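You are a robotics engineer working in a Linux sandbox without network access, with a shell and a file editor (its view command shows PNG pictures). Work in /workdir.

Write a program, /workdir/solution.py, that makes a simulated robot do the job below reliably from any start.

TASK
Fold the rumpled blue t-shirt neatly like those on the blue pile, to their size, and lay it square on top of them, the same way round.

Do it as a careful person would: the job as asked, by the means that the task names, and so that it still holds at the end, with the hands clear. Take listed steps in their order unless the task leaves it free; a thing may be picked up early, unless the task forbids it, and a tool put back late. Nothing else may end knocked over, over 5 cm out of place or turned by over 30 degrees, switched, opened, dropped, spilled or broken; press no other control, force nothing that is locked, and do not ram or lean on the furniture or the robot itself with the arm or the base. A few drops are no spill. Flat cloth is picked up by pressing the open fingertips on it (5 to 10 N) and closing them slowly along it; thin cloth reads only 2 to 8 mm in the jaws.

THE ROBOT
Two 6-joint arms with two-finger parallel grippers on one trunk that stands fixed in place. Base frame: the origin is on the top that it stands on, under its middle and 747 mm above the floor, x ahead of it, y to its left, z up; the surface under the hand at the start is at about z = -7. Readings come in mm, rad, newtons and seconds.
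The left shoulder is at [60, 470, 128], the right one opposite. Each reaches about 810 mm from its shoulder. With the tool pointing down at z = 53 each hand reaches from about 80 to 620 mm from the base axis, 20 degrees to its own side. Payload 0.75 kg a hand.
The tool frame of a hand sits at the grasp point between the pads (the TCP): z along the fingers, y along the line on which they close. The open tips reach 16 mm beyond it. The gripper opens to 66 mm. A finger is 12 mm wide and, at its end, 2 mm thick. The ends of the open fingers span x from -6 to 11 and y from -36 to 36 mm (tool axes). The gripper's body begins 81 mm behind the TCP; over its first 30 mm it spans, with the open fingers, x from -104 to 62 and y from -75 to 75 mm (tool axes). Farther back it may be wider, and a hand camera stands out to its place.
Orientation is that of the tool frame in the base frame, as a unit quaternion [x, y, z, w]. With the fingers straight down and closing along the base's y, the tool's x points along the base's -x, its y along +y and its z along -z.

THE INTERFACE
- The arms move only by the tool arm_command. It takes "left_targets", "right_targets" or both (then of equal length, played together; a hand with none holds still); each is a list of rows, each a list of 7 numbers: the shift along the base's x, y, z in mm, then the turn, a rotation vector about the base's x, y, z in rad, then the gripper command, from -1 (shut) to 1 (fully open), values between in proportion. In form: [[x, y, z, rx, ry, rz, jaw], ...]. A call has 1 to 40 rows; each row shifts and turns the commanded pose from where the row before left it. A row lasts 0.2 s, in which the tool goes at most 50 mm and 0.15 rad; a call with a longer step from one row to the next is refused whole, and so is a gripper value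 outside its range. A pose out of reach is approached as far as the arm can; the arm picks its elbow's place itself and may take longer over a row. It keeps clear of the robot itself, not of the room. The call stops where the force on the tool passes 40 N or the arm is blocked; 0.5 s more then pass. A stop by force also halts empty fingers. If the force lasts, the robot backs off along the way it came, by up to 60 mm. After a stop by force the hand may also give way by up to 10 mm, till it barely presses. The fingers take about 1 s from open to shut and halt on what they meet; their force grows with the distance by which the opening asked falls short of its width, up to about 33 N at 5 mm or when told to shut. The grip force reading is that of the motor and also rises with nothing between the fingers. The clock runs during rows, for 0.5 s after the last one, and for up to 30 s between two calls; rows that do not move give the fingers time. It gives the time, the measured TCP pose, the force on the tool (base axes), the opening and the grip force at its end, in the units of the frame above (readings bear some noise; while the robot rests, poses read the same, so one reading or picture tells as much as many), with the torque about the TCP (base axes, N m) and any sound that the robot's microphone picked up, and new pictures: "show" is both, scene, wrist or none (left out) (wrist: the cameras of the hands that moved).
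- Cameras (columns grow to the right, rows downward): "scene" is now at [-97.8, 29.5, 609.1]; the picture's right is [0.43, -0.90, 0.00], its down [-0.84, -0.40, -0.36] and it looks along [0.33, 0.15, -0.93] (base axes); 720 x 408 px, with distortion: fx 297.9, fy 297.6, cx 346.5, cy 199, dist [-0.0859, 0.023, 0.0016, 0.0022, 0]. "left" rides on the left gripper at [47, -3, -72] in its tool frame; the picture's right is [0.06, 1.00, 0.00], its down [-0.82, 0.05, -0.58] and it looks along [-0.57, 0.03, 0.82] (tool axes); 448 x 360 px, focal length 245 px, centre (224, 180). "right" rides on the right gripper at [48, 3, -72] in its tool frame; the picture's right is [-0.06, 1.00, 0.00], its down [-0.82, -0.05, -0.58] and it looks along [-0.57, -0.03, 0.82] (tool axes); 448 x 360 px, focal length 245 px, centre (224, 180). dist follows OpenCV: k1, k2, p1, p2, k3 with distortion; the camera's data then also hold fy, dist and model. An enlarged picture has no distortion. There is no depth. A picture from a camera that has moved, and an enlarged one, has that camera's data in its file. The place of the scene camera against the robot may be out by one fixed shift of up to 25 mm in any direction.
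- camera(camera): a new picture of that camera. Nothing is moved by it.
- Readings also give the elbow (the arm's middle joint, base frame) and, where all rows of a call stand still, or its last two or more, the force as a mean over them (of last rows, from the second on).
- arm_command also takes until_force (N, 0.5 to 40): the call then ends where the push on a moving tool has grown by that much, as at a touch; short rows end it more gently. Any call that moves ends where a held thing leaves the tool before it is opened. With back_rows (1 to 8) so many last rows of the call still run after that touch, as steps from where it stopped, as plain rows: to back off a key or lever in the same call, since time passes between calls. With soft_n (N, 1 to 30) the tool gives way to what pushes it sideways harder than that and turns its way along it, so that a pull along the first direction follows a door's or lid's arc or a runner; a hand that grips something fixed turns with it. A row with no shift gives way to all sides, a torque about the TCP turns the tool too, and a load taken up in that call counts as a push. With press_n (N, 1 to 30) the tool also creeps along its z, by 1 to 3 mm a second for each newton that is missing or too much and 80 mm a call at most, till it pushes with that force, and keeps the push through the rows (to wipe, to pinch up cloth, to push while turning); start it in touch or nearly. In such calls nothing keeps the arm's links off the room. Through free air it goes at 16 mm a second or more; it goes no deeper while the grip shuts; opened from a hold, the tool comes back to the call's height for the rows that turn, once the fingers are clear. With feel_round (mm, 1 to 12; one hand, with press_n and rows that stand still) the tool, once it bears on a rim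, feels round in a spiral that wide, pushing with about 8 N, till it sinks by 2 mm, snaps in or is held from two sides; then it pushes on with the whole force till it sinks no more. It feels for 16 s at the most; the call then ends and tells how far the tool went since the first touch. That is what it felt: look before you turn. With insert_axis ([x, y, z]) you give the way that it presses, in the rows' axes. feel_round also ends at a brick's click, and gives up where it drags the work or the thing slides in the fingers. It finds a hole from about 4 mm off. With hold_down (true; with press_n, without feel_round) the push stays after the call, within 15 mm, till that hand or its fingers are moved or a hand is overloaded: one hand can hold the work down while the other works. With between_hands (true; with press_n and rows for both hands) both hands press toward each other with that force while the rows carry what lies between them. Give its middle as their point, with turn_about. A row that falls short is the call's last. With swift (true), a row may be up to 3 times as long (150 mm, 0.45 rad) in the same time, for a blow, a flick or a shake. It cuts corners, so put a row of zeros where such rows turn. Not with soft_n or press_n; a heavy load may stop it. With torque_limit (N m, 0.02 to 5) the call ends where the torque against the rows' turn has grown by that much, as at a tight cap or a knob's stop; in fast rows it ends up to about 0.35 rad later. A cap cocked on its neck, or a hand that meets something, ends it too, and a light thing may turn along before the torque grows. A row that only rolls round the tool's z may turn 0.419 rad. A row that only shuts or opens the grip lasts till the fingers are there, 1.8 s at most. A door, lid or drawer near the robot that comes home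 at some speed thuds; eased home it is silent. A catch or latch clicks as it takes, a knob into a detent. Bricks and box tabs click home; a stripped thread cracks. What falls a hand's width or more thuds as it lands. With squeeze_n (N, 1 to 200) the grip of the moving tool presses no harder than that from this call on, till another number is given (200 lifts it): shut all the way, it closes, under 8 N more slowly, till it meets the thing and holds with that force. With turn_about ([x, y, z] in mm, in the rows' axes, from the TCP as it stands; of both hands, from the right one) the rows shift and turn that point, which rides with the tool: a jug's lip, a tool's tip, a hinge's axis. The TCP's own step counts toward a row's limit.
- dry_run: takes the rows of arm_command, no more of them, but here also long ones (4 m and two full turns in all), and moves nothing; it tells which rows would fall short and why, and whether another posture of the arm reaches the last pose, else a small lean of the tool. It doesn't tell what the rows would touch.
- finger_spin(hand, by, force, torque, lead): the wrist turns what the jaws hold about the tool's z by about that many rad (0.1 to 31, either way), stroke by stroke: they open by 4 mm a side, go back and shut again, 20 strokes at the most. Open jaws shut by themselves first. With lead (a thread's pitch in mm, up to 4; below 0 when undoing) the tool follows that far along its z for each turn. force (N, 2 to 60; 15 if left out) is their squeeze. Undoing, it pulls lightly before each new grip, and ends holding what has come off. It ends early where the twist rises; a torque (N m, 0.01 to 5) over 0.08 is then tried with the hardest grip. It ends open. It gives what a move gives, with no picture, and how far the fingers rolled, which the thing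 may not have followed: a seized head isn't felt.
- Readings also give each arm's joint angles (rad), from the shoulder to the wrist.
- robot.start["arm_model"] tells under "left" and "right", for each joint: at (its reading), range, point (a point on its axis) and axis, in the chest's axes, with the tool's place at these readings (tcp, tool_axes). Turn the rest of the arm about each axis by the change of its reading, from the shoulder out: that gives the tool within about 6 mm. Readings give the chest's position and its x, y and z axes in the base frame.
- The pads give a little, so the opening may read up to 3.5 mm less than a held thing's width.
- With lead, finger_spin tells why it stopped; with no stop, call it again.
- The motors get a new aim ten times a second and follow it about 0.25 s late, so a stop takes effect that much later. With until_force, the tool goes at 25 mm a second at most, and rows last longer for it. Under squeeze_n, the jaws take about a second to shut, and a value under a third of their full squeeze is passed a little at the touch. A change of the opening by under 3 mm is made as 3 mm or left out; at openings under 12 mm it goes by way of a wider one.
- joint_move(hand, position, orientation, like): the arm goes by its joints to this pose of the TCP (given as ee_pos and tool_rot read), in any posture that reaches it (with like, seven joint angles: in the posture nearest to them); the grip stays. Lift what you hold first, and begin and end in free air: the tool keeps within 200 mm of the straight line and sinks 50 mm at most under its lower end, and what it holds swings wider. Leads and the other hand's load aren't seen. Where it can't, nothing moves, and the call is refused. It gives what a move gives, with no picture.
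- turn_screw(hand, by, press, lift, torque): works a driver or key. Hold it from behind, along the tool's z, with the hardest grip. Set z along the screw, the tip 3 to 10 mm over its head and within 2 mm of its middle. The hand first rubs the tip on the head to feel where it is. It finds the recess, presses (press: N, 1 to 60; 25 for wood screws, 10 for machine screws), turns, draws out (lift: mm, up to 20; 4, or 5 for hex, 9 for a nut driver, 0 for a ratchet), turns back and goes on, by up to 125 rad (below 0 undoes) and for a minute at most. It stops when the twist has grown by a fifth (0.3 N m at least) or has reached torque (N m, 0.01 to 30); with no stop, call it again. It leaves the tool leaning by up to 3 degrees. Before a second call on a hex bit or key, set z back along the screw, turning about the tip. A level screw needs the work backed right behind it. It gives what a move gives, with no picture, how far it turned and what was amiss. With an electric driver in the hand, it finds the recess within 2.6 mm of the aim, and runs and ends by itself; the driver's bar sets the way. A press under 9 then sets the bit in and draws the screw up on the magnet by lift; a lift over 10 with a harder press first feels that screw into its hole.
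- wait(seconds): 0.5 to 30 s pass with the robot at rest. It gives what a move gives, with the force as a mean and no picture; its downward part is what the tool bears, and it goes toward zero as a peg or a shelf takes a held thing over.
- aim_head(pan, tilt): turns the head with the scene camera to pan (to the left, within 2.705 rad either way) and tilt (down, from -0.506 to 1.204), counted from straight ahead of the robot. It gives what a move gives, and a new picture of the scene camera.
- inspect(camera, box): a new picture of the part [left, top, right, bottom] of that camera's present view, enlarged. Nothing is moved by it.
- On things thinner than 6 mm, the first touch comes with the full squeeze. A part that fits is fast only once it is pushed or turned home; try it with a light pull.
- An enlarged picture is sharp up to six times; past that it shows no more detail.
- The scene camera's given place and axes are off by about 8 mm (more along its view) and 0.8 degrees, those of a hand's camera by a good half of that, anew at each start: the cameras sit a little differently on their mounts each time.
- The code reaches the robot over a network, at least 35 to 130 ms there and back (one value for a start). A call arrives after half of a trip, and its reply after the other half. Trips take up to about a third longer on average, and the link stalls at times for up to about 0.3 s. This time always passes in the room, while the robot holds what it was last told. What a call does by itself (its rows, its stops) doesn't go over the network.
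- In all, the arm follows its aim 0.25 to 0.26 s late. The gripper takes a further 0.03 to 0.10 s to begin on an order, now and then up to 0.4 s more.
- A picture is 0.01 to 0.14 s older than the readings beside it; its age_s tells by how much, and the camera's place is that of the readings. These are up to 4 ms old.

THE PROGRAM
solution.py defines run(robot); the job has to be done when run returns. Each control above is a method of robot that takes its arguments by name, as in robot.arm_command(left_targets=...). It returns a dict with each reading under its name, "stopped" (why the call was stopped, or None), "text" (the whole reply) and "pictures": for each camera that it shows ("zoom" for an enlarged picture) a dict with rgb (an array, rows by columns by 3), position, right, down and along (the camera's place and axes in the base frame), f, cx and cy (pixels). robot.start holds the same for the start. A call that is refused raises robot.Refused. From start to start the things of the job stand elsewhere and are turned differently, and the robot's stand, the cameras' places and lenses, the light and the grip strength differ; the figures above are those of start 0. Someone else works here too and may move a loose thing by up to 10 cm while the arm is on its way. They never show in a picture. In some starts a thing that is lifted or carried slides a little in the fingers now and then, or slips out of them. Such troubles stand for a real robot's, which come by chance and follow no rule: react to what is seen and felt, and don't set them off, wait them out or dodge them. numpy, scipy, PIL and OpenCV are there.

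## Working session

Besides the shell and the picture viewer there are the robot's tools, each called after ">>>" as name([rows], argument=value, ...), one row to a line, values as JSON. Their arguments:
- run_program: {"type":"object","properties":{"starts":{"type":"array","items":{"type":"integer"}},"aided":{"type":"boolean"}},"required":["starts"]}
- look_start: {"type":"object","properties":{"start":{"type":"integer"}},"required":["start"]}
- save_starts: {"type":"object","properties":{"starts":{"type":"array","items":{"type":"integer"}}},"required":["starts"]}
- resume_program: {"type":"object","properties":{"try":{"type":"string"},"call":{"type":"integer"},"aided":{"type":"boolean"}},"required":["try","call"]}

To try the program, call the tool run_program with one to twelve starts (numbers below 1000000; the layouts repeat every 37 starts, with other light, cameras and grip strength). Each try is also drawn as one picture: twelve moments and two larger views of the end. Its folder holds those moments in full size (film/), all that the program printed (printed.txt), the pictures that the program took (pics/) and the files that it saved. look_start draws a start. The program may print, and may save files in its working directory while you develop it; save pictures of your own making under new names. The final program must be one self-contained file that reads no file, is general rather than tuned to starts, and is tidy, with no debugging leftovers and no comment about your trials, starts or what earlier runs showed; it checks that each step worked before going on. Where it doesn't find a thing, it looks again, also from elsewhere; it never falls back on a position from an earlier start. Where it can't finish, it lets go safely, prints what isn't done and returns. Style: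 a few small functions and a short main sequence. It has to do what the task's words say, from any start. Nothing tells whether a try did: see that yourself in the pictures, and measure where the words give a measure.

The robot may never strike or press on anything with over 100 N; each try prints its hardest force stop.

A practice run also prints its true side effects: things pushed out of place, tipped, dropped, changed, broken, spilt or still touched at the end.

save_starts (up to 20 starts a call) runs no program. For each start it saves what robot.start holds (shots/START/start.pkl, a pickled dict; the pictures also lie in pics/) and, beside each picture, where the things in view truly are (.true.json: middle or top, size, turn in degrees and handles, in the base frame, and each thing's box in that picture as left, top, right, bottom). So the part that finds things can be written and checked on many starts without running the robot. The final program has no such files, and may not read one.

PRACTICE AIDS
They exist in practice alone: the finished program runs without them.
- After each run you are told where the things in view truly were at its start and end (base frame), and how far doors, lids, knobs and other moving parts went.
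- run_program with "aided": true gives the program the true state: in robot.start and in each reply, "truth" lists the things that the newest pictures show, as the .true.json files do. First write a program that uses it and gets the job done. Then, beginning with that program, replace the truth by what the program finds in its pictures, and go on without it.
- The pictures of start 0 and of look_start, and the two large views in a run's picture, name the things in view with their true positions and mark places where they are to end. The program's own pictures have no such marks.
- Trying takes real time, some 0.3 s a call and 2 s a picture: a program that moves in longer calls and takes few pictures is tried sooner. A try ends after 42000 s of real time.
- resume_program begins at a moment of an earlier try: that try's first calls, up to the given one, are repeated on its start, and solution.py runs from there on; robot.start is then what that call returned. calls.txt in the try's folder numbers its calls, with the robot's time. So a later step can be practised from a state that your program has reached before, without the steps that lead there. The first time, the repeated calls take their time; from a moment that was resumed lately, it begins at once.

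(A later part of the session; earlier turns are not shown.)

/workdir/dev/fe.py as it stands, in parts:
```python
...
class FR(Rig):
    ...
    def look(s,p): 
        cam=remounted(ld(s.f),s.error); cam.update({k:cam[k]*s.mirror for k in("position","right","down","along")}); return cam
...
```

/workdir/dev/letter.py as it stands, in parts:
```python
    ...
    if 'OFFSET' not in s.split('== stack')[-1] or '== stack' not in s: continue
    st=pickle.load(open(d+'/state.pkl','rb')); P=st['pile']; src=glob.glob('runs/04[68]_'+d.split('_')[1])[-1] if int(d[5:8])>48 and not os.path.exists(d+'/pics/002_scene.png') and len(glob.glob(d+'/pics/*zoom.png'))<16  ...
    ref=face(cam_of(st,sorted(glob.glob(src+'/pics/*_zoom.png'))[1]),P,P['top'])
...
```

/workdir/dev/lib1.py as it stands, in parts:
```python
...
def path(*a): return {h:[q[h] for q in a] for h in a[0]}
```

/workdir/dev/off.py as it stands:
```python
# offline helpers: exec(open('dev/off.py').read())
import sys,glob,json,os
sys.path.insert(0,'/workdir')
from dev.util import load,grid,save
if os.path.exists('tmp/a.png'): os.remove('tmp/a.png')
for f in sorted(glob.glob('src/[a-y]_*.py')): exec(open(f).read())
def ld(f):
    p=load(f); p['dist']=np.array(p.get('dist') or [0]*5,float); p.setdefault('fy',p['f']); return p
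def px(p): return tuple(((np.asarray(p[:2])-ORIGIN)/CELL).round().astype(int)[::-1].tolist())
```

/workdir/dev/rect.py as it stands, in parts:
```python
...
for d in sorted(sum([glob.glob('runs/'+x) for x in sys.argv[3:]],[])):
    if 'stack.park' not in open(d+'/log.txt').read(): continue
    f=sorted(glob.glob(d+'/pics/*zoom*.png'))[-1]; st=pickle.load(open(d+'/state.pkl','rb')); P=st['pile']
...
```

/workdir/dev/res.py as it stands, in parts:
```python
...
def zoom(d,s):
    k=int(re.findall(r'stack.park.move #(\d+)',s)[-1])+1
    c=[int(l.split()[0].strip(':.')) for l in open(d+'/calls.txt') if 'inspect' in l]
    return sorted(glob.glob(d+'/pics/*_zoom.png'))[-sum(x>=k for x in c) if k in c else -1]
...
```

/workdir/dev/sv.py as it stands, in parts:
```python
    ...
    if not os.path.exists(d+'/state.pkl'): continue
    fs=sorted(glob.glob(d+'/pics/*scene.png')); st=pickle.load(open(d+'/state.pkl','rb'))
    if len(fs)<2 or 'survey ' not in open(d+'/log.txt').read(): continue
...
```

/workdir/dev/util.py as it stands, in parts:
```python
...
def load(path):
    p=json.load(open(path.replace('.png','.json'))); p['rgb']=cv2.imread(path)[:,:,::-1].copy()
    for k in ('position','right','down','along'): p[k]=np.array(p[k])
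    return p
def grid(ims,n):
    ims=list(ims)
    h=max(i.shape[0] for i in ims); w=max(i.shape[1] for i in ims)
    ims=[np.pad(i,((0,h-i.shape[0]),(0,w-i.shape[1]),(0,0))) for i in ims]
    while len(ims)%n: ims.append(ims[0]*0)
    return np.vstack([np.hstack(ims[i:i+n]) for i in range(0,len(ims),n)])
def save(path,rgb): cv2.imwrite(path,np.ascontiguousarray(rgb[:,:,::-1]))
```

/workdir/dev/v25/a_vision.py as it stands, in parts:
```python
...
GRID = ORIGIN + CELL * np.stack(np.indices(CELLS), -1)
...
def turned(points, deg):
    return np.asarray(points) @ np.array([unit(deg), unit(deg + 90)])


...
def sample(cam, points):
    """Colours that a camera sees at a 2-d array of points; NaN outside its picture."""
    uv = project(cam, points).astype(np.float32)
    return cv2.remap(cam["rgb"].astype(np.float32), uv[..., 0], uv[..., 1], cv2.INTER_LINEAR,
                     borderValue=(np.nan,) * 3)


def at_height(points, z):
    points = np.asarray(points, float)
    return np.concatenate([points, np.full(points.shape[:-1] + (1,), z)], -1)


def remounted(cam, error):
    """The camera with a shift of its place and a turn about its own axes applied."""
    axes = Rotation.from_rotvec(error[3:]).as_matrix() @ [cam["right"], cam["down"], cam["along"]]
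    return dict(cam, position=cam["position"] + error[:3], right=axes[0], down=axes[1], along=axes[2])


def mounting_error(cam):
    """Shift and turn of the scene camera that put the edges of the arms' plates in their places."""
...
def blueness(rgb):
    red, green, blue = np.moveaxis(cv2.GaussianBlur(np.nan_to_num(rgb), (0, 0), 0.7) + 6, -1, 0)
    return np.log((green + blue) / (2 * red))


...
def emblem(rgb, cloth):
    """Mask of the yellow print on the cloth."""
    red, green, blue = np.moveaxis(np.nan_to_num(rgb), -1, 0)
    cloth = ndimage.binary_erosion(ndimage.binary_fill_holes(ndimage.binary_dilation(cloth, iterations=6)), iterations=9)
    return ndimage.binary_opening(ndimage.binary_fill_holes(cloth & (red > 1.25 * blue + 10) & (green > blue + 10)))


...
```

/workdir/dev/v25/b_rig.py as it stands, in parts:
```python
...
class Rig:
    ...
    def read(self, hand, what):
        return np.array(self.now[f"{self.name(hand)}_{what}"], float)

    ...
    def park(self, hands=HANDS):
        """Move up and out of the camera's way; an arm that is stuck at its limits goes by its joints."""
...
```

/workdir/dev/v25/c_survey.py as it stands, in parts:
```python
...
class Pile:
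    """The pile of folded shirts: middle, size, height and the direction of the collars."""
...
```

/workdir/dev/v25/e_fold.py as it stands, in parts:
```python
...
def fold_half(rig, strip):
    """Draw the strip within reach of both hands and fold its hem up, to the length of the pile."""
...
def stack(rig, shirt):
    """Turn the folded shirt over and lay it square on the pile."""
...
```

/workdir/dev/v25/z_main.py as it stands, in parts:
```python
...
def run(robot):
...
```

>>> run_program(starts=[412,413,414,415,416,417,418,419,420,421], aided=false)

```text
start 412: the program ran to its end; ended at 293 s after 157 calls; force stops 1, the hardest at 40 N; side effects: none; picture: runs/073_start412/film.png
truly, at the start (base frame, mm): rumpled blue t-shirt middle [262.0, -199.0, 24.0], its own corners (two of the hem, then the upper outer ends) [[247.0, -187.0, -1.0], [264.0, -252.0, -1.0], [275.0, -293.0, 3.0], [219.0, -110.0, -1.0]], the middle of its top edge [231.0, -309.0, 0.0], 24% lying open; folded blue t-shirt middle [203.0, 244.0, 50.0], turned 94.0 degrees; folded blue t-shirt middle [190.0, 244.0, 29.0], turned 95.0 degrees; folded blue t-shirt middle [199.0, 241.0, 8.0], turned 92.0 degrees
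truly, at the end (base frame, mm): rumpled blue t-shirt middle [207.0, 249.0, 72.0], its own corners (two of the hem, then the upper outer ends) [[106.0, 211.0, 66.0], [102.0, 273.0, 62.0], [187.0, 211.0, 76.0], [202.0, 290.0, 71.0]], the middle of its top edge [107.0, 243.0, 65.0], 25% lying open; folded blue t-shirt middle [203.0, 245.0, 50.0], turned 93.0 degrees; folded blue t-shirt middle [190.0, 245.0, 29.0], turned 95.0 degrees; folded blue t-shirt middle [199.0, 242.0, 8.0], turned 92.0 degrees
The shirt lies folded on the pile.

start 413: the program ran to its end; ended at 339 s after 176 calls; force stops 0; side effects: none; picture: runs/073_start413/film.png
truly, at the start (base frame, mm): rumpled blue t-shirt middle [195.0, -118.0, 16.0], its own corners (two of the hem, then the upper outer ends) [[177.0, -116.0, -9.0], [224.0, -163.0, -9.0], [255.0, -192.0, -5.0], [113.0, -64.0, -9.0]], the middle of its top edge [225.0, -229.0, -9.0], 24% lying open; folded blue t-shirt middle [185.0, 244.0, 42.0], turned 92.0 degrees; folded blue t-shirt middle [172.0, 244.0, 21.0], turned 93.0 degrees; folded blue t-shirt middle [181.0, 241.0, 0.0], turned 91.0 degrees
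truly, at the end (base frame, mm): rumpled blue t-shirt middle [189.0, 227.0, 63.0], its own corners (two of the hem, then the upper outer ends) [[89.0, 137.0, 55.0], [103.0, 265.0, 59.0], [148.0, 209.0, 68.0], [165.0, 237.0, 57.0]], the middle of its top edge [115.0, 230.0, 58.0], 28% lying open; folded blue t-shirt middle [185.0, 244.0, 42.0], turned 92.0 degrees; folded blue t-shirt middle [172.0, 244.0, 21.0], turned 93.0 degrees; folded blue t-shirt middle [181.0, 241.0, 0.0], turned 91.0 degrees
The shirt lies folded on the pile.

start 414: the program ran to its end; ended at 342 s after 172 calls; force stops 0; side effects: none; picture: runs/073_start414/film.png
truly, at the start (base frame, mm): rumpled blue t-shirt middle [182.0, 146.0, 24.0], its own corners (two of the hem, then the upper outer ends) [[199.0, 138.0, -1.0], [171.0, 198.0, 0.0], [152.0, 236.0, 4.0], [242.0, 67.0, -1.0]], the middle of its top edge [192.0, 261.0, 0.0], 24% lying open; folded blue t-shirt middle [121.0, -224.0, 50.0], turned -96.0 degrees; folded blue t-shirt middle [134.0, -226.0, 29.0], turned -95.0 degrees; folded blue t-shirt middle [125.0, -222.0, 8.0], turned -97.0 degrees
truly, at the end (base frame, mm): rumpled blue t-shirt middle [113.0, -225.0, 72.0], its own corners (two of the hem, then the upper outer ends) [[216.0, -211.0, 71.0], [164.0, -299.0, 73.0], [135.0, -199.0, 70.0], [129.0, -256.0, 74.0]], the middle of its top edge [217.0, -241.0, 66.0], 28% lying open; folded blue t-shirt middle [121.0, -224.0, 50.0], turned -96.0 degrees; folded blue t-shirt middle [133.0, -226.0, 29.0], turned -95.0 degrees; folded blue t-shirt middle [125.0, -222.0, 8.0], turned -97.0 degrees
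The shirt lies folded on the pile.

start 415: the program ran to its end; ended at 777 s after 400 calls; force stops 0; side effects: none; picture: runs/073_start415/film.png
truly, at the start (base frame, mm): rumpled blue t-shirt middle [295.0, -241.0, 17.0], its own corners (two of the hem, then the upper outer ends) [[276.0, -239.0, -8.0], [324.0, -285.0, -8.0], [355.0, -314.0, -4.0], [212.0, -188.0, -8.0]], the middle of its top edge [326.0, -351.0, -8.0], 24% lying open
truly, at the end (base frame, mm): rumpled blue t-shirt middle [174.0, 156.0, 67.0], its own corners (two of the hem, then the upper outer ends) [[99.0, 120.0, 67.0], [91.0, 177.0, 58.0], [145.0, 107.0, 76.0], [175.0, 179.0, 60.0]], the middle of its top edge [62.0, 133.0, 52.0], 27% lying open; folded blue t-shirt middle [163.0, 162.0, 22.0], turned 97.0 degrees; folded blue t-shirt middle [172.0, 160.0, 1.0], turned 95.0 degrees
Setback: the shirt slipped out of the fingers.
The shirt lies folded on the pile.

start 416: the program ran to its end; ended at 355 s after 184 calls; force stops 0; side effects: none; picture: runs/073_start416/film.png
truly, at the start (base frame, mm): rumpled blue t-shirt middle [225.0, 192.0, 22.0], its own corners (two of the hem, then the upper outer ends) [[241.0, 181.0, -3.0], [223.0, 245.0, -3.0], [210.0, 286.0, 1.0], [271.0, 104.0, -3.0]], the middle of its top edge [254.0, 303.0, -3.0], 23% lying open; folded blue t-shirt middle [160.0, -225.0, 48.0], turned -94.0 degrees; folded blue t-shirt middle [173.0, -226.0, 27.0], turned -92.0 degrees; folded blue t-shirt middle [165.0, -223.0, 6.0], turned -95.0 degrees
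truly, at the end (base frame, mm): rumpled blue t-shirt middle [164.0, -233.0, 71.0], its own corners (two of the hem, then the upper outer ends) [[257.0, -227.0, 63.0], [237.0, -291.0, 67.0], [162.0, -213.0, 63.0], [188.0, -264.0, 74.0]], the middle of its top edge [273.0, -241.0, 63.0], 28% lying open; folded blue t-shirt middle [160.0, -225.0, 48.0], turned -93.0 degrees; folded blue t-shirt middle [173.0, -227.0, 27.0], turned -92.0 degrees; folded blue t-shirt middle [165.0, -223.0, 6.0], turned -95.0 degrees
The shirt lies folded on the pile.

start 417: the program ran to its end; ended at 324 s after 170 calls; force stops 0; side effects: none; picture: runs/073_start417/film.png
truly, at the start (base frame, mm): rumpled blue t-shirt middle [165.0, -198.0, 16.0], its own corners (two of the hem, then the upper outer ends) [[148.0, -190.0, -8.0], [177.0, -251.0, -8.0], [196.0, -288.0, -4.0], [106.0, -119.0, -9.0]], the middle of its top edge [155.0, -313.0, -8.0], 24% lying open; folded blue t-shirt middle [198.0, 261.0, 43.0], turned 90.0 degrees; folded blue t-shirt middle [185.0, 262.0, 21.0], turned 91.0 degrees; folded blue t-shirt middle [193.0, 259.0, 1.0], turned 89.0 degrees
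truly, at the end (base frame, mm): rumpled blue t-shirt middle [205.0, 261.0, 65.0], its own corners (two of the hem, then the upper outer ends) [[114.0, 248.0, 59.0], [133.0, 305.0, 64.0], [184.0, 221.0, 70.0], [168.0, 292.0, 67.0]], the middle of its top edge [99.0, 247.0, 58.0], 27% lying open; folded blue t-shirt middle [197.0, 261.0, 43.0], turned 90.0 degrees; folded blue t-shirt middle [184.0, 262.0, 21.0], turned 91.0 degrees; folded blue t-shirt middle [193.0, 259.0, 1.0], turned 89.0 degrees
The shirt lies folded on the pile.

start 418: the program ran to its end; ended at 297 s after 164 calls; force stops 0; side effects: none; picture: runs/073_start418/film.png
truly, at the start (base frame, mm): rumpled blue t-shirt middle [253.0, -268.0, 21.0], its own corners (two of the hem, then the upper outer ends) [[235.0, -262.0, -4.0], [273.0, -317.0, -4.0], [297.0, -352.0, 0.0], [182.0, -199.0, -4.0]], the middle of its top edge [261.0, -382.0, -4.0], 24% lying open; folded blue t-shirt middle [205.0, 158.0, 47.0], turned 92.0 degrees; folded blue t-shirt middle [191.0, 158.0, 26.0], turned 93.0 degrees; folded blue t-shirt middle [200.0, 155.0, 5.0], turned 90.0 degrees
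truly, at the end (base frame, mm): rumpled blue t-shirt middle [222.0, 162.0, 72.0], its own corners (two of the hem, then the upper outer ends) [[151.0, 130.0, 62.0], [158.0, 173.0, 64.0], [202.0, 117.0, 76.0], [195.0, 196.0, 77.0]], the middle of its top edge [110.0, 155.0, 63.0], 27% lying open; folded blue t-shirt middle [204.0, 159.0, 47.0], turned 92.0 degrees; folded blue t-shirt middle [191.0, 159.0, 26.0], turned 93.0 degrees; folded blue t-shirt middle [200.0, 156.0, 5.0], turned 90.0 degrees
The shirt lies folded on the pile.

start 419: the program ran to its end; ended at 661 s after 342 calls; force stops 0; side effects: none; picture: runs/073_start419/film.png
truly, at the start (base frame, mm): rumpled blue t-shirt middle [153.0, -241.0, 24.0], its own corners (two of the hem, then the upper outer ends) [[135.0, -235.0, -1.0], [170.0, -292.0, 0.0], [192.0, -327.0, 4.0], [85.0, -169.0, -1.0]], the middle of its top edge [155.0, -356.0, 0.0], 24% lying open; folded blue t-shirt middle [155.0, 195.0, 50.0], turned 84.0 degrees; folded blue t-shirt middle [142.0, 198.0, 29.0], turned 85.0 degrees; folded blue t-shirt middle [150.0, 193.0, 8.0], turned 82.0 degrees
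truly, at the end (base frame, mm): rumpled blue t-shirt middle [156.0, 187.0, 75.0], its own corners (two of the hem, then the upper outer ends) [[49.0, 104.0, 57.0], [116.0, 199.0, 72.0], [120.0, 130.0, 79.0], [152.0, 189.0, 65.0]], the middle of its top edge [61.0, 170.0, 62.0], 26% lying open; folded blue t-shirt middle [151.0, 191.0, 50.0], turned 85.0 degrees; folded blue t-shirt middle [139.0, 192.0, 29.0], turned 86.0 degrees; folded blue t-shirt middle [146.0, 188.0, 8.0], turned 84.0 degrees
Setback: the shirt slipped out of the fingers.
The shirt lies folded on the pile.

start 420: the program ran to its end; ended at 285 s after 147 calls; force stops 0; side effects: none; picture: runs/073_start420/film.png
truly, at the start (base frame, mm): rumpled blue t-shirt middle [238.0, -104.0, 20.0], its own corners (two of the hem, then the upper outer ends) [[220.0, -98.0, -4.0], [255.0, -155.0, -4.0], [278.0, -190.0, 0.0], [171.0, -32.0, -5.0]], the middle of its top edge [240.0, -219.0, -4.0], 24% lying open; folded blue t-shirt middle [172.0, 247.0, 46.0], turned 93.0 degrees; folded blue t-shirt middle [159.0, 247.0, 25.0], turned 94.0 degrees; folded blue t-shirt middle [168.0, 244.0, 5.0], turned 91.0 degrees
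truly, at the end (base frame, mm): rumpled blue t-shirt middle [172.0, 238.0, 72.0], its own corners (two of the hem, then the upper outer ends) [[109.0, 176.0, 70.0], [93.0, 229.0, 66.0], [148.0, 200.0, 82.0], [157.0, 274.0, 66.0]], the middle of its top edge [106.0, 233.0, 68.0], 25% lying open; folded blue t-shirt middle [171.0, 247.0, 46.0], turned 93.0 degrees; folded blue t-shirt middle [158.0, 248.0, 25.0], turned 94.0 degrees; folded blue t-shirt middle [167.0, 245.0, 5.0], turned 91.0 degrees
The shirt lies folded on the pile.

start 421: the program ran to its end; ended at 296 s after 160 calls; force stops 0; side effects: none; picture: runs/073_start421/film.png
truly, at the start (base frame, mm): rumpled blue t-shirt middle [255.0, -147.0, 22.0], its own corners (two of the hem, then the upper outer ends) [[242.0, -133.0, -2.0], [246.0, -199.0, -2.0], [249.0, -242.0, 2.0], [230.0, -51.0, -2.0]], the middle of its top edge [202.0, -249.0, -2.0], 24% lying open; folded blue t-shirt middle [257.0, 242.0, 49.0], turned 84.0 degrees; folded blue t-shirt middle [244.0, 244.0, 27.0], turned 85.0 degrees; folded blue t-shirt middle [252.0, 240.0, 7.0], turned 83.0 degrees
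truly, at the end (base frame, mm): rumpled blue t-shirt middle [255.0, 242.0, 74.0], its own corners (two of the hem, then the upper outer ends) [[157.0, 245.0, 71.0], [164.0, 269.0, 71.0], [249.0, 204.0, 77.0], [237.0, 306.0, 70.0]], the middle of its top edge [150.0, 250.0, 83.0], 24% lying open; folded blue t-shirt middle [256.0, 242.0, 49.0], turned 84.0 degrees; folded blue t-shirt middle [243.0, 244.0, 27.0], turned 85.0 degrees; folded blue t-shirt middle [252.0, 240.0, 7.0], turned 83.0 degrees
The shirt lies folded on the pile.
```

```bash
cd /workdir; ls runs/073_start413 runs/073_start413/film; ls runs/073_start413/pics | head -8; cat > dev/fin.py <<'E'
# usage: fin.py px cols run... -> unaided finals rectified around the pile (camera calibrated from the run's own picture)
exec(open('dev/off.py').read())
n=int(sys.argv[1]); o=[]
T=eval(open('dev/truths.txt').read())
for d in sorted(sum([glob.glob('runs/'+x) for x in sys.argv[3:]],[])):
    k=int(d.split('start')[1]); x,y,z,yaw=T[k]
    sc=sorted(glob.glob(d+'/pics/*scene.png')); sc=[f for f in sc if not os.path.basename(f).startswith('000')] or sc
    e=mounting_error(ld(sc[0])); cam=remounted(ld(sorted(glob.glob(d+'/pics/*zoom.png'))[-1]),e)
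    t=np.linspace(-150,150,n); g=at_height([x,y]+turned(np.stack(np.meshgrid(t,t,indexing='ij'),-1),yaw+90),z+10+15)
    im=np.ascontiguousarray((255*(np.nan_to_num(sample(cam,g))/255)**.75).astype(np.uint8)); q=lambda v:int((v+150)/300*n)
    for m,c in((-25,(255,255,0)),(0,(255,0,0)),(25,(255,255,0))):
        for a in(-1,1):
            for b in np.linspace(-1,1,13):
                cv2.circle(im,(q(b*(94.5+m)),q(a*(114.5+m))),1,c,-1); cv2.circle(im,(q(a*(94.5+m)),q(b*(114.5+m))),1,c,-1)
    cv2.putText(im,str(k),(3,12),0,.45,(255,255,255),1); o.append(im)
save('tmp/a.png',grid(o,int(sys.argv[2])))
E
echo "{412:(203,245,50,93),413:(185,244,42,92),414:(121,-224,50,-96),415:(176,163,43,96),416:(160,-225,48,-93),417:(197,261,43,90),418:(204,159,47,92),419:(151,191,50,85),420:(171,247,46,93),421:(256,242,49,84),
}" > dev/truths.txt; python3 dev/fin.py 310 5 '073_*'
```

```text
runs/073_start413:
calls.txt
film
film.png
pics
printed.txt
solution.py

runs/073_start413/film:
00_0s.png
01_16s.png
02_40s.png
03_59s.png
04_82s.png
05_100s.png
06_131s.png
07_158s.png
08_198s.png
09_232s.png
10_297s.png
11_339s.png
000_left.json
000_left.png
000_right.json
000_right.png
000_scene.json
000_scene.png
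002_scene.json
002_scene.png
```

View /workdir/tmp/a.png

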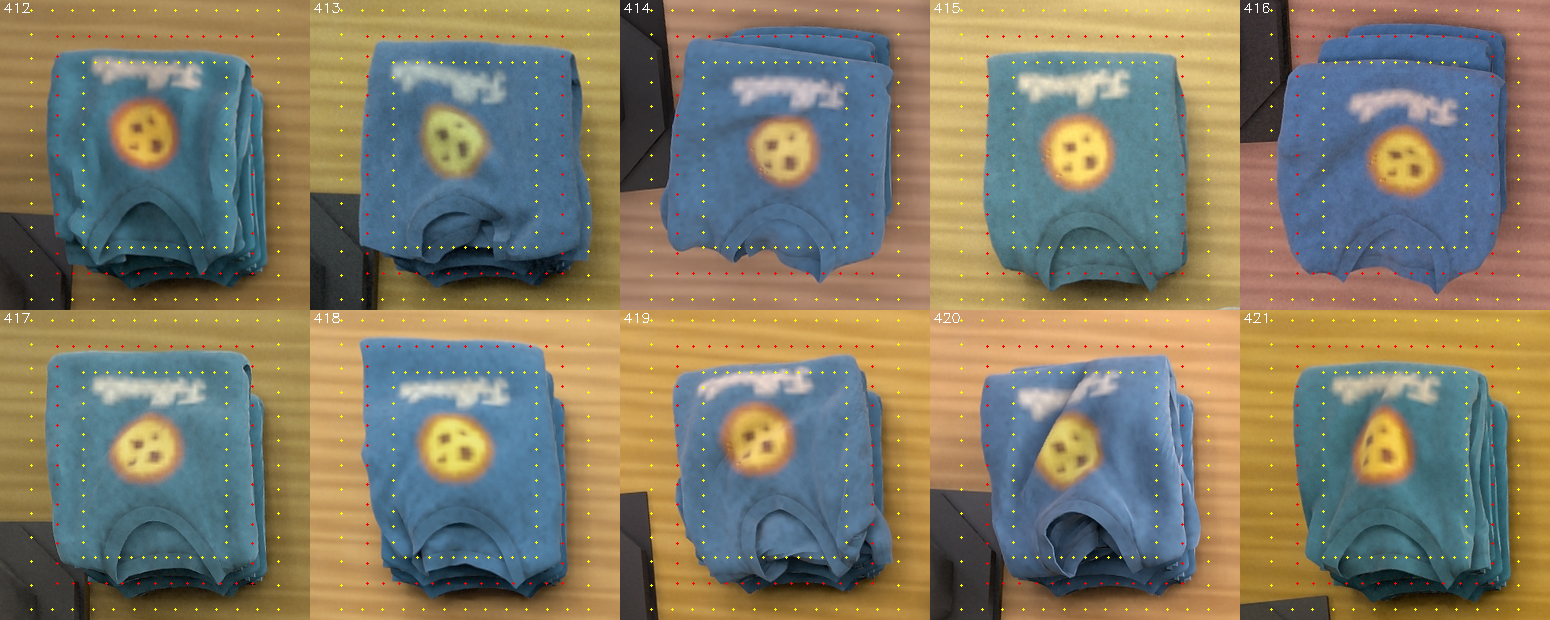

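```bash
cd /workdir && cp solution.py dev/final_v25.py; python3 - <<'E'
import cv2,glob,numpy as np
im=cv2.imread('runs/073_start420/film.png'); print(im.shape)
cv2.imwrite('tmp/a.png',cv2.resize(im,None,fx=.6,fy=.6,interpolation=cv2.INTER_AREA))
E
grep -h -B1 "^TOP" runs/0{67,68,69,70,71,72}*/log.txt | head -0; python3 - <<'E'
import glob,re
for d in sorted(glob.glob('/workdir/runs/06[789]*')+glob.glob('/workdir/runs/07[012]*')):
    s=open(d+'/log.txt').read()
    for seg in s.split('== stack')[1:]:
        seg=re.split('SETBACK|DONE',seg)[0]
        m=re.findall(r'emblem ([\d.]+)[^\n]*\nTRUEP c \[(-?\d+),.*?neck \[(-?\d+),.*?mid/top ([\d.]+) ([\d.]+)',seg)
        if len(m)>4: print(d[-12:].replace('_start',':'),'n',*[int(x[2])-int(x[1]) for x in (m[0],m[2],m[3],m[-1])],'top',*[x[4][:-2] for x in (m[3],m[-1])],'e',m[3][0],m[-1][0],end=' | ')
E
```

```text
(1000, 1280, 3)
067:254 n 100 105 110 109 top 40 39 e 0.86 0.89 | 067:259 n 98 97 104 104 top 42 36 e 0.94 1.06 | 067:268 n 78 75 102 101 top 41 34 e 0.81 0.81 | 067:274 n 107 105 108 113 top 46 40 e 1.02 1.06 | 067:276 n 99 102 108 109 top 37 33 e 1.0 0.99 | 067:280 n 93 94 101 105 top 42 41 e 0.89 1.0 | 067:281 n 99 102 111 113 top 50 40 e 0.99 0.99 | 067:284 n 101 102 109 112 top 39 44 e 0.92 0.9 | 067:287 n 78 76 97 106 top 43 41 e 0.62 0.81 | 067:290 n 75 76 87 90 top 36 36 e 1.02 1.11 | 067:293 n 65 67 73 79 top 38 31 e 0.95 0.96 | 068:297 n 84 86 87 89 top 43 41 e 0.81 0.82 | 068:299 n 83 84 98 104 top 38 38 e 0.87 0.9 | 068:300 n 102 102 105 107 top 48 39 e 0.78 0.95 | 068:302 n 50 47 88 108 top 42 39 e 0.62 0.73 | 068:303 n 104 103 107 112 top 36 32 e 0.93 0.97 | 068:306 n 88 86 97 112 top 43 29 e 0.71 0.88 | 068:308 n 79 81 90 90 top 36 35 e 0.81 0.86 | 068:320 n 89 96 97 101 top 39 38 e 0.96 0.96 | 068:331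 n 90 92 95 101 top 39 35 e 0.89 0.93 | 068:332 n 103 104 106 117 top 44 45 e 0.72 0.96 | 069:333 n 102 102 107 107 top 51 37 e 0.99 0.96 | 069:334 n 96 97 103 104 top 48 43 e 0.86 0.85 | 069:335 n 101 100 112 114 top 44 40 e 0.92 1.01 | 069:336 n 88 89 98 106 top 44 38 e 0.91 0.87 | 069:337 n 94 94 107 109 top 43 36 e 0.94 0.9 | 069:338 n 92 93 102 107 top 36 37 e 0.93 0.92 | 069:339 n 74 77 88 102 top 36 32 e 0.82 0.9 | 069:340 n 91 95 93 101 top 52 41 e 0.76 0.9 | 069:341 n 98 98 104 108 top 38 32 e 0.86 0.89 | 069:352 n 103 101 99 109 top 39 29 e 0.76 0.87 | 070:343 n 98 95 106 107 top 37 36 e 0.9 0.94 | 070:344 n 92 92 99 99 top 40 40 e 0.88 0.9 | 070:344 n 63 61 103 113 top 39 31 e 0.88 0.83 | 070:345 n 99 100 104 106 top 38 39 e 0.88 0.77 | 070:345 n 105 105 110 110 top 40 40 e 0.8 0.84 | 070:347 n 94 95 103 105 top 35 32 e 0.74 0.74 | 070:347 n 92 92 105 107 top 36 35 e 0.82 0.89 | 070:348 n 88 90 95 98 top 40 38 e 0.92 0.84 | 070:349 n 104 106 112 115 top 35 31 e 0.95 0.93 | 070:350 n 70 71 74 80 top 45 39 e 0.81 0.87 | 070:353 n 81 83 87 47 top 45 206 e 0.77 0.91 | 070:354 n 90 92 97 104 top 46 41 e 0.9 0.94 | 070:355 n 86 86 115 123 top 39 40 e 0.65 1.0 | 070:356 n 88 92 102 103 top 37 36 e 0.88 0.96 | 071:357 n 96 96 102 103 top 43 35 e 0.95 1.01 | 071:358 n 80 80 112 113 top 41 40 e 0.84 0.88 | 071:359 n 99 99 111 117 top 36 29 e 0.88 0.95 | 071:360 n 98 96 104 106 top 40 38 e 0.91 0.95 | 071:361 n 98 99 110 111 top 43 42 e 0.76 0.84 | 071:362 n 100 99 102 104 top 41 40 e 0.91 0.93 | 071:363 n 99 99 107 110 top 38 31 e 0.93 1.05 | 071:364 n 95 97 104 109 top 49 33 e 0.83 0.91 | 071:365 n 106 106 108 107 top 37 37 e 0.97 0.98 | 071:366 n 89 91 98 105 top 39 35 e 0.89 0.98 | 071:367 n 83 82 93 102 top 38 31 e 0.94 0.89 | 071:368 n 83 83 96 42 top 44 54 e 0.67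 0.0 | 072:369 n 85 84 80 96 top 46 38 e 0.82 0.88 | 072:371 n 94 96 106 107 top 42 41 e 0.85 0.89 | 072:372 n 85 85 99 111 top 39 35 e 0.96 0.96 | 072:374 n 108 108 113 116 top 43 39 e 0.63 0.86 | 072:375 n 90 92 99 103 top 41 37 e 0.88 0.96 | 072:377 n 83 86 98 103 top 47 46 e 0.96 0.96 | 072:379 n 94 95 106 108 top 40 35 e 0.93 0.93 | 072:397 n 105 105 111 116 top 46 46 e 0.88 0.88 | 072:407 n 97 97 103 104 top 46 34 e 0.93 0.88 | 072:411 n 93 93 96 97 top 50 39 e 1.13 1.02 | 
```

View /workdir/tmp/a.png

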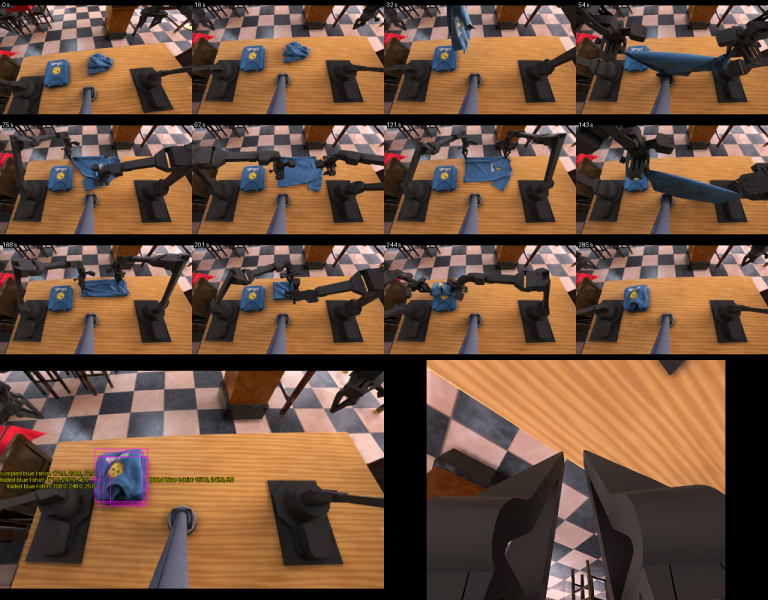

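```bash
cd /workdir && head -5 runs/073_start413/calls.txt | cut -c1-150; grep inspect runs/073_start413/calls.txt | tail -14 | cut -c1-130; cat > dev/q0.py <<'E'
# cache the rig, pile and picture of every look at the stacked shirt
import sys; sys.path.insert(0,'/workdir'); __name__='x'
exec(open('dev/fe.py').read())
out=[]; T=eval(open('dev/truths.txt').read())
def add(d,rig,final,**k):
    P=rig.pile; t=np.arange(-150,150,2.); g=P.middle+turned(np.stack(np.meshgrid(t,t,indexing='ij'),-1),P.collar); f=rig.f
    v=sample(rig.look(0),at_height(g,P.top+26)); rig.f=P.f; v0=sample(rig.look(0),at_height(g,P.top)); rig.f=f
    out.append(dict(run=d[5:8]+':'+d[14:],final=final,v=v,v0=v0,st={a:b for a,b in rig.__dict__.items() if a!='pile'},pf=P.f,top=P.top,**k))
for d in sorted(sum([glob.glob('runs/'+x) for x in sys.argv[1:]],[])):
    cl=[l for l in open(d+'/calls.txt') if 'inspect' in l]; c=[int(l.split()[0].strip(':.')) for l in cl]; fs=sorted(glob.glob(d+'/pics/*_zoom.png'))
    if len(c)!=len(fs): continue
    F=dict(zip(c,fs))
    if not os.path.exists(d+'/log.txt'):
        x,y,z,yaw=T[int(d[14:])]; cam=ld(sorted(glob.glob(d+'/pics/*scene.png'))[1]); e=mounting_error(cam); v=sample(remounted(cam,e),at_height(GRID,-4))
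        rig=FR(dict(error=e,mirror=np.array([1,np.sign(y),1]),table=z-54,edge=(450,0),blue=0.55*np.median(blueness(v)[blueness(v)>0.33])))
        i=max(j for j in range(1,len(c)-2) if c[j]==c[j-1]+1); rig.f=fs[i]; rig.pile=Pile(rig,z+9); rig.pile.f=fs[i]
        for f in fs[i+4:-2]+fs[-1:]: rig.f=f; add(d,rig,f==fs[-1],n=0,h=0)
        continue
    s=open(d+'/log.txt').read(); st=pickle.load(open(d+'/state.pkl','rb')); rig=FR(st)
    for m in re.finditer(r'(fold_half.park.move) #(\d+)|(\S+) #(\d+)[^\n]*\n(?:OFFSET[^\n]*\nTRUEP[^\n]*\n)?OFFSET[^\n]*\nTRUEP c \[(-?\d+),[^\n]*neck \[(-?\d+),[^\n]*mid/top \S+ (\S+)[^\n]*\nTOP',s):
        if m[1]:
            if int(m[2])+2 not in F: continue
            rig.f=F[int(m[2])+2]; rig.pile=Pile(rig,st['pile']['top']); rig.pile.f=rig.f
        else: rig.f=F[int(m[4])+1]; add(d,rig,'park' in m[3],n=int(m[6])-int(m[5]),h=float(m[7]))
pickle.dump(out,open('tmp/q.pkl','wb')); print(len(out))
E
python3 dev/q0.py '06[789]_*' '07[0123]_*'
cat > dev/q1.py <<'E'
exec(open('dev/off.py').read())
import pickle
D=[d for d in pickle.load(open('tmp/q.pkl','rb')) if d['final'] and d['run'][4:] not in('353','368')]
t=np.arange(-150,150,2.); U,V=np.meshgrid(t,t,indexing='ij')
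for d in D:
    v=d['v']; cl=blueness(v)>d['st']['blue']; sp=emblem(v,np.hypot(U,V)<95); s0=emblem(d['v0'],np.hypot(U,V)<95)
    c=np.array([U[sp].mean(),V[sp].mean()]); ev=lambda m:np.sqrt(np.linalg.eigvalsh(np.cov(U[m],V[m])))
    d['minor']=ev(sp)[0]/ev(s0)[0]; d['ar']=sp.sum()/s0.sum()
    b=np.log(np.nan_to_num(v[...,2])+5); m=ndimage.binary_erosion(cl,iterations=3)&(np.abs(U-c[0]-30)<65)&(np.abs(V-c[1])<65)
    d['dark']=(b[m]<np.median(b[m])-0.55).sum()*4; d['sd']=ndimage.gaussian_filter(b,1)[m].std()
D.sort(key=lambda d:d[sys.argv[1]]*(1 if sys.argv[1]=='minor' else -1)); o=[]
for d in D[:int(sys.argv[2])]:
    im=np.ascontiguousarray((255*(np.nan_to_num(d['v'])/255)**.75).astype(np.uint8))
    cv2.putText(im,'%s n%d h%d'%(d['run'][4:],d['n'],d['h']),(2,10),0,.38,(255,255,255),1); cv2.putText(im,'%.2f %.2f %d %.2f'%(d['minor'],d['ar'],d['dark'],d['sd']),(2,146),0,.38,(255,255,255),1); o.append(im)
save('tmp/a.png',grid(o,10))
for k in 'minor','ar','dark','sd': print(k,np.percentile([d[k] for d in D],[10,25,50,75,90]).round(2))
print([(d['run'][4:],d['n'],int(d['dark'])) for d in D if 0<d['n']<100 or d['run'][4:] in('413','420')])
E
python3 dev/q1.py minor 40
```

```text
1 2.0 s arm_command
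2 3.4 s aim_head
3 3.7 s inspect
4 6.5 s arm_command
5 7.8 s arm_command
92 195.7 s inspect
96 203.5 s inspect
105 218.6 s inspect
110 226.1 s inspect
119 243.8 s inspect
126 256.8 s inspect
127 256.9 s inspect
140 291.1 s inspect
142 292.4 s inspect
144 293.8 s inspect
161 315.6 s inspect
173 332.4 s inspect
175 338.5 s inspect
176 338.9 s inspect
322
minor [0.88 0.9  0.94 0.98 1.01]
ar [0.86 0.91 0.96 1.02 1.11]
dark [  5.6  74.  188.  336.  639.2]
sd [0.1  0.12 0.14 0.18 0.22]
[('420', 0, 1328), ('297', 89, 448), ('413', 0, 716), ('344', 99, 924), ('369', 96, 680), ('350', 80, 1096), ('308', 90, 556), ('411', 97, 0), ('293', 79, 340), ('348', 98, 676), ('290', 90, 308)]
```

View /workdir/tmp/a.png

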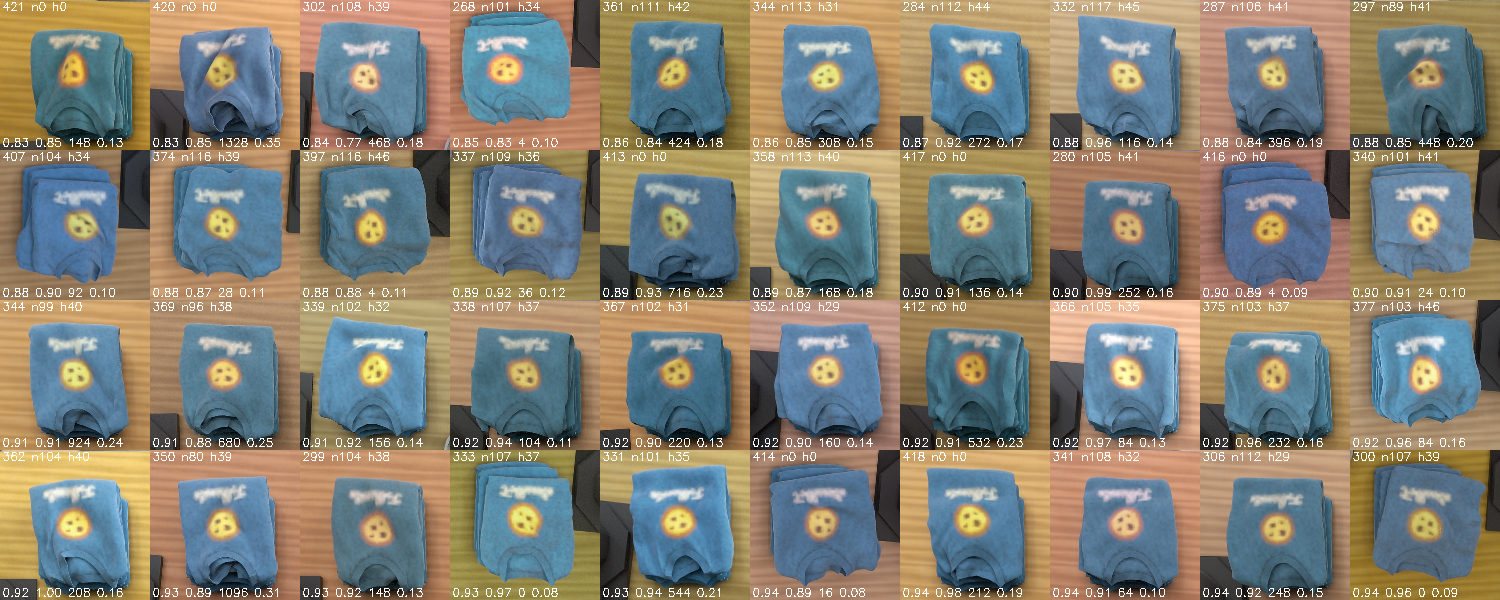

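```bash
cd /workdir && sed "s/'\/pics\/\*zoom.png'))\[-1\]/'\/pics\/*zoom.png'))[0]/; s/z+10+15/z+10-4/" dev/fin.py > dev/fin0.py && python3 dev/fin0.py 310 4 073_start412 073_start421 073_start414 073_start416
```

```text
(no output)
```

View /workdir/tmp/a.png

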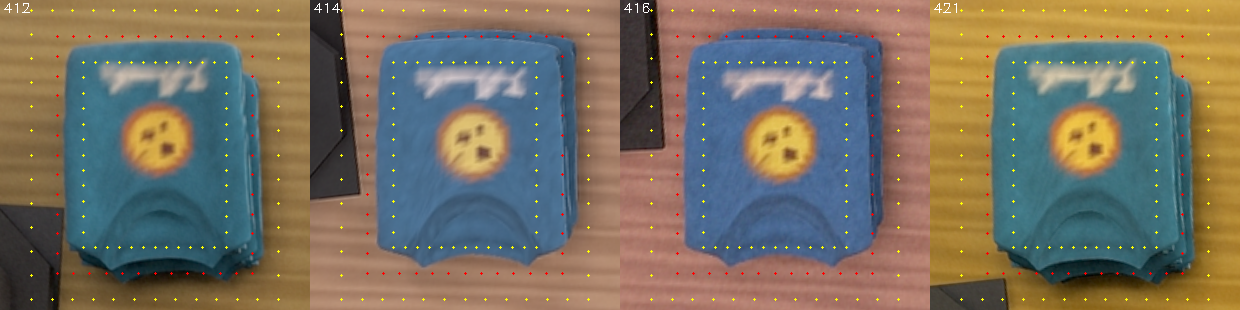

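```bash
cd /workdir; python3 - <<'E'
import glob,re,numpy as np
R=[]
for d in sorted(glob.glob('/workdir/runs/06[789]*')+glob.glob('/workdir/runs/07[012]*')):
    s=open(d+'/log.txt').read(); segs=s.split('== stack')
    for a,seg in zip(segs,segs[1:]):
        W,L=map(int,re.findall(r'FOLDED[^\n]*size (\d+) (\d+)',a)[-1]); seg=re.split('SETBACK|DONE',seg)[0]
        m=[np.array(eval(x)) for x in re.findall(r'corners (\[\[.*?\]\])',seg)]
        if len(m)<5 or d[-3:] in('353','368'): continue
        def w(c): c=c[np.argsort(c[:,0])]; return [np.ptp(c[:2,1]),np.ptp(c[2:,1]),np.ptp(c[:,1])]
        R.append([W,L,*w(m[2]),*w(m[3]),*w(m[4]),*w(m[-1])])
R=np.array(R); np.set_printoptions(linewidth=200,suppress=True); print(len(R)); print('W L | held fold,collar,all | stroke1 | stroke2 | final'); print(np.percentile(R,[5,25,50,75,95],axis=0).round())
E
python3 - <<'E'
import cv2
im=cv2.imread('/workdir/runs/073_start415/film.png')[640:980,60:400]; im2=cv2.imread('/workdir/runs/073_start413/film.png')[690:900,100:310]; s=cv2.imread('/workdir/start0/pics/000_scene.png')[170:360,430:620]
cv2.imwrite('/workdir/tmp/a.png',cv2.hconcat([cv2.resize(i,(400,400),interpolation=cv2.INTER_CUBIC) for i in (im,im2,s)]))
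E
```

```text
65
W L | held fold,collar,all | stroke1 | stroke2 | final
[[167. 210. 162. 128. 163. 162. 138. 168. 162. 143. 173. 159. 143. 173.]
 [173. 217. 171. 142. 175. 172. 152. 179. 172. 160. 183. 172. 162. 183.]
 [178. 222. 175. 152. 180. 177. 163. 186. 177. 170. 191. 175. 171. 188.]
 [182. 227. 182. 160. 188. 183. 172. 198. 182. 179. 202. 180. 183. 197.]
 [192. 232. 187. 170. 202. 187. 187. 218. 187. 198. 221. 187. 198. 207.]]
```

View /workdir/tmp/a.png

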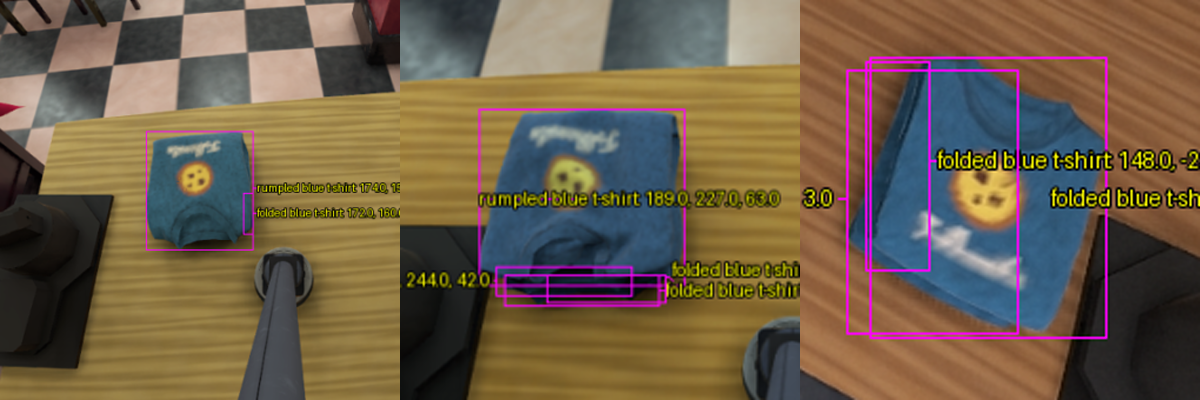

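```bash
cd /workdir && cat > dev/q2.py <<'E'
exec(open('dev/off.py').read())
import pickle,re
D={d['run']:d for d in pickle.load(open('tmp/q.pkl','rb')) if d['final'] and d['run'][4:] not in('353','368') and d['n']}; o=[]
for k,d in D.items():
    s=open('runs/%s_start%s/log.txt'%(k[:3],k[4:])).read(); s=s[:s.rfind('stack.park')]; z=re.findall(r'FOLDED[^\n]*size (\d+) (\d+)',s); d['W']=int(z[-1][0]); d['S']=int(z[-2][0])
D=sorted(D.values(),key=lambda d:d['W']); print([(d['S'],d['W']) for d in D])
for d in D[:14]+D[-7:]:
    im=np.ascontiguousarray(cv2.resize((255*(np.nan_to_num(d['v'])/255)**.75).astype(np.uint8),(210,210),interpolation=cv2.INTER_CUBIC))
    for v in range(-120,121,20): cv2.line(im,(105+v*7//10,100),(105+v*7//10,110 if v%100 else 120),(255,0,0),1)
    cv2.putText(im,'%s W%d h%d'%(d['run'][4:],d['W'],d['h']),(2,10),0,.38,(255,255,255),1); o.append(im)
save('tmp/a.png',grid(o,7))
E
python3 dev/q2.py
```

```text
[(159, 160), (163, 167), (164, 167), (168, 167), (167, 168), (165, 168), (166, 168), (168, 169), (167, 169), (167, 169), (165, 170), (166, 170), (168, 171), (170, 172), (170, 172), (170, 173), (165, 173), (172, 173), (167, 174), (174, 174), (177, 175), (167, 175), (170, 175), (174, 176), (171, 176), (173, 176), (170, 176), (168, 177), (173, 177), (178, 177), (169, 178), (173, 178), (171, 178), (166, 178), (176, 178), (173, 178), (165, 179), (171, 179), (175, 179), (176, 179), (178, 180), (175, 180), (178, 180), (176, 181), (176, 181), (179, 182), (178, 182), (180, 183), (176, 184), (182, 184), (180, 184), (177, 186), (182, 186), (177, 187), (188, 188), (184, 189), (172, 189), (176, 190), (176, 192), (183, 192), (192, 194), (190, 194)]
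```

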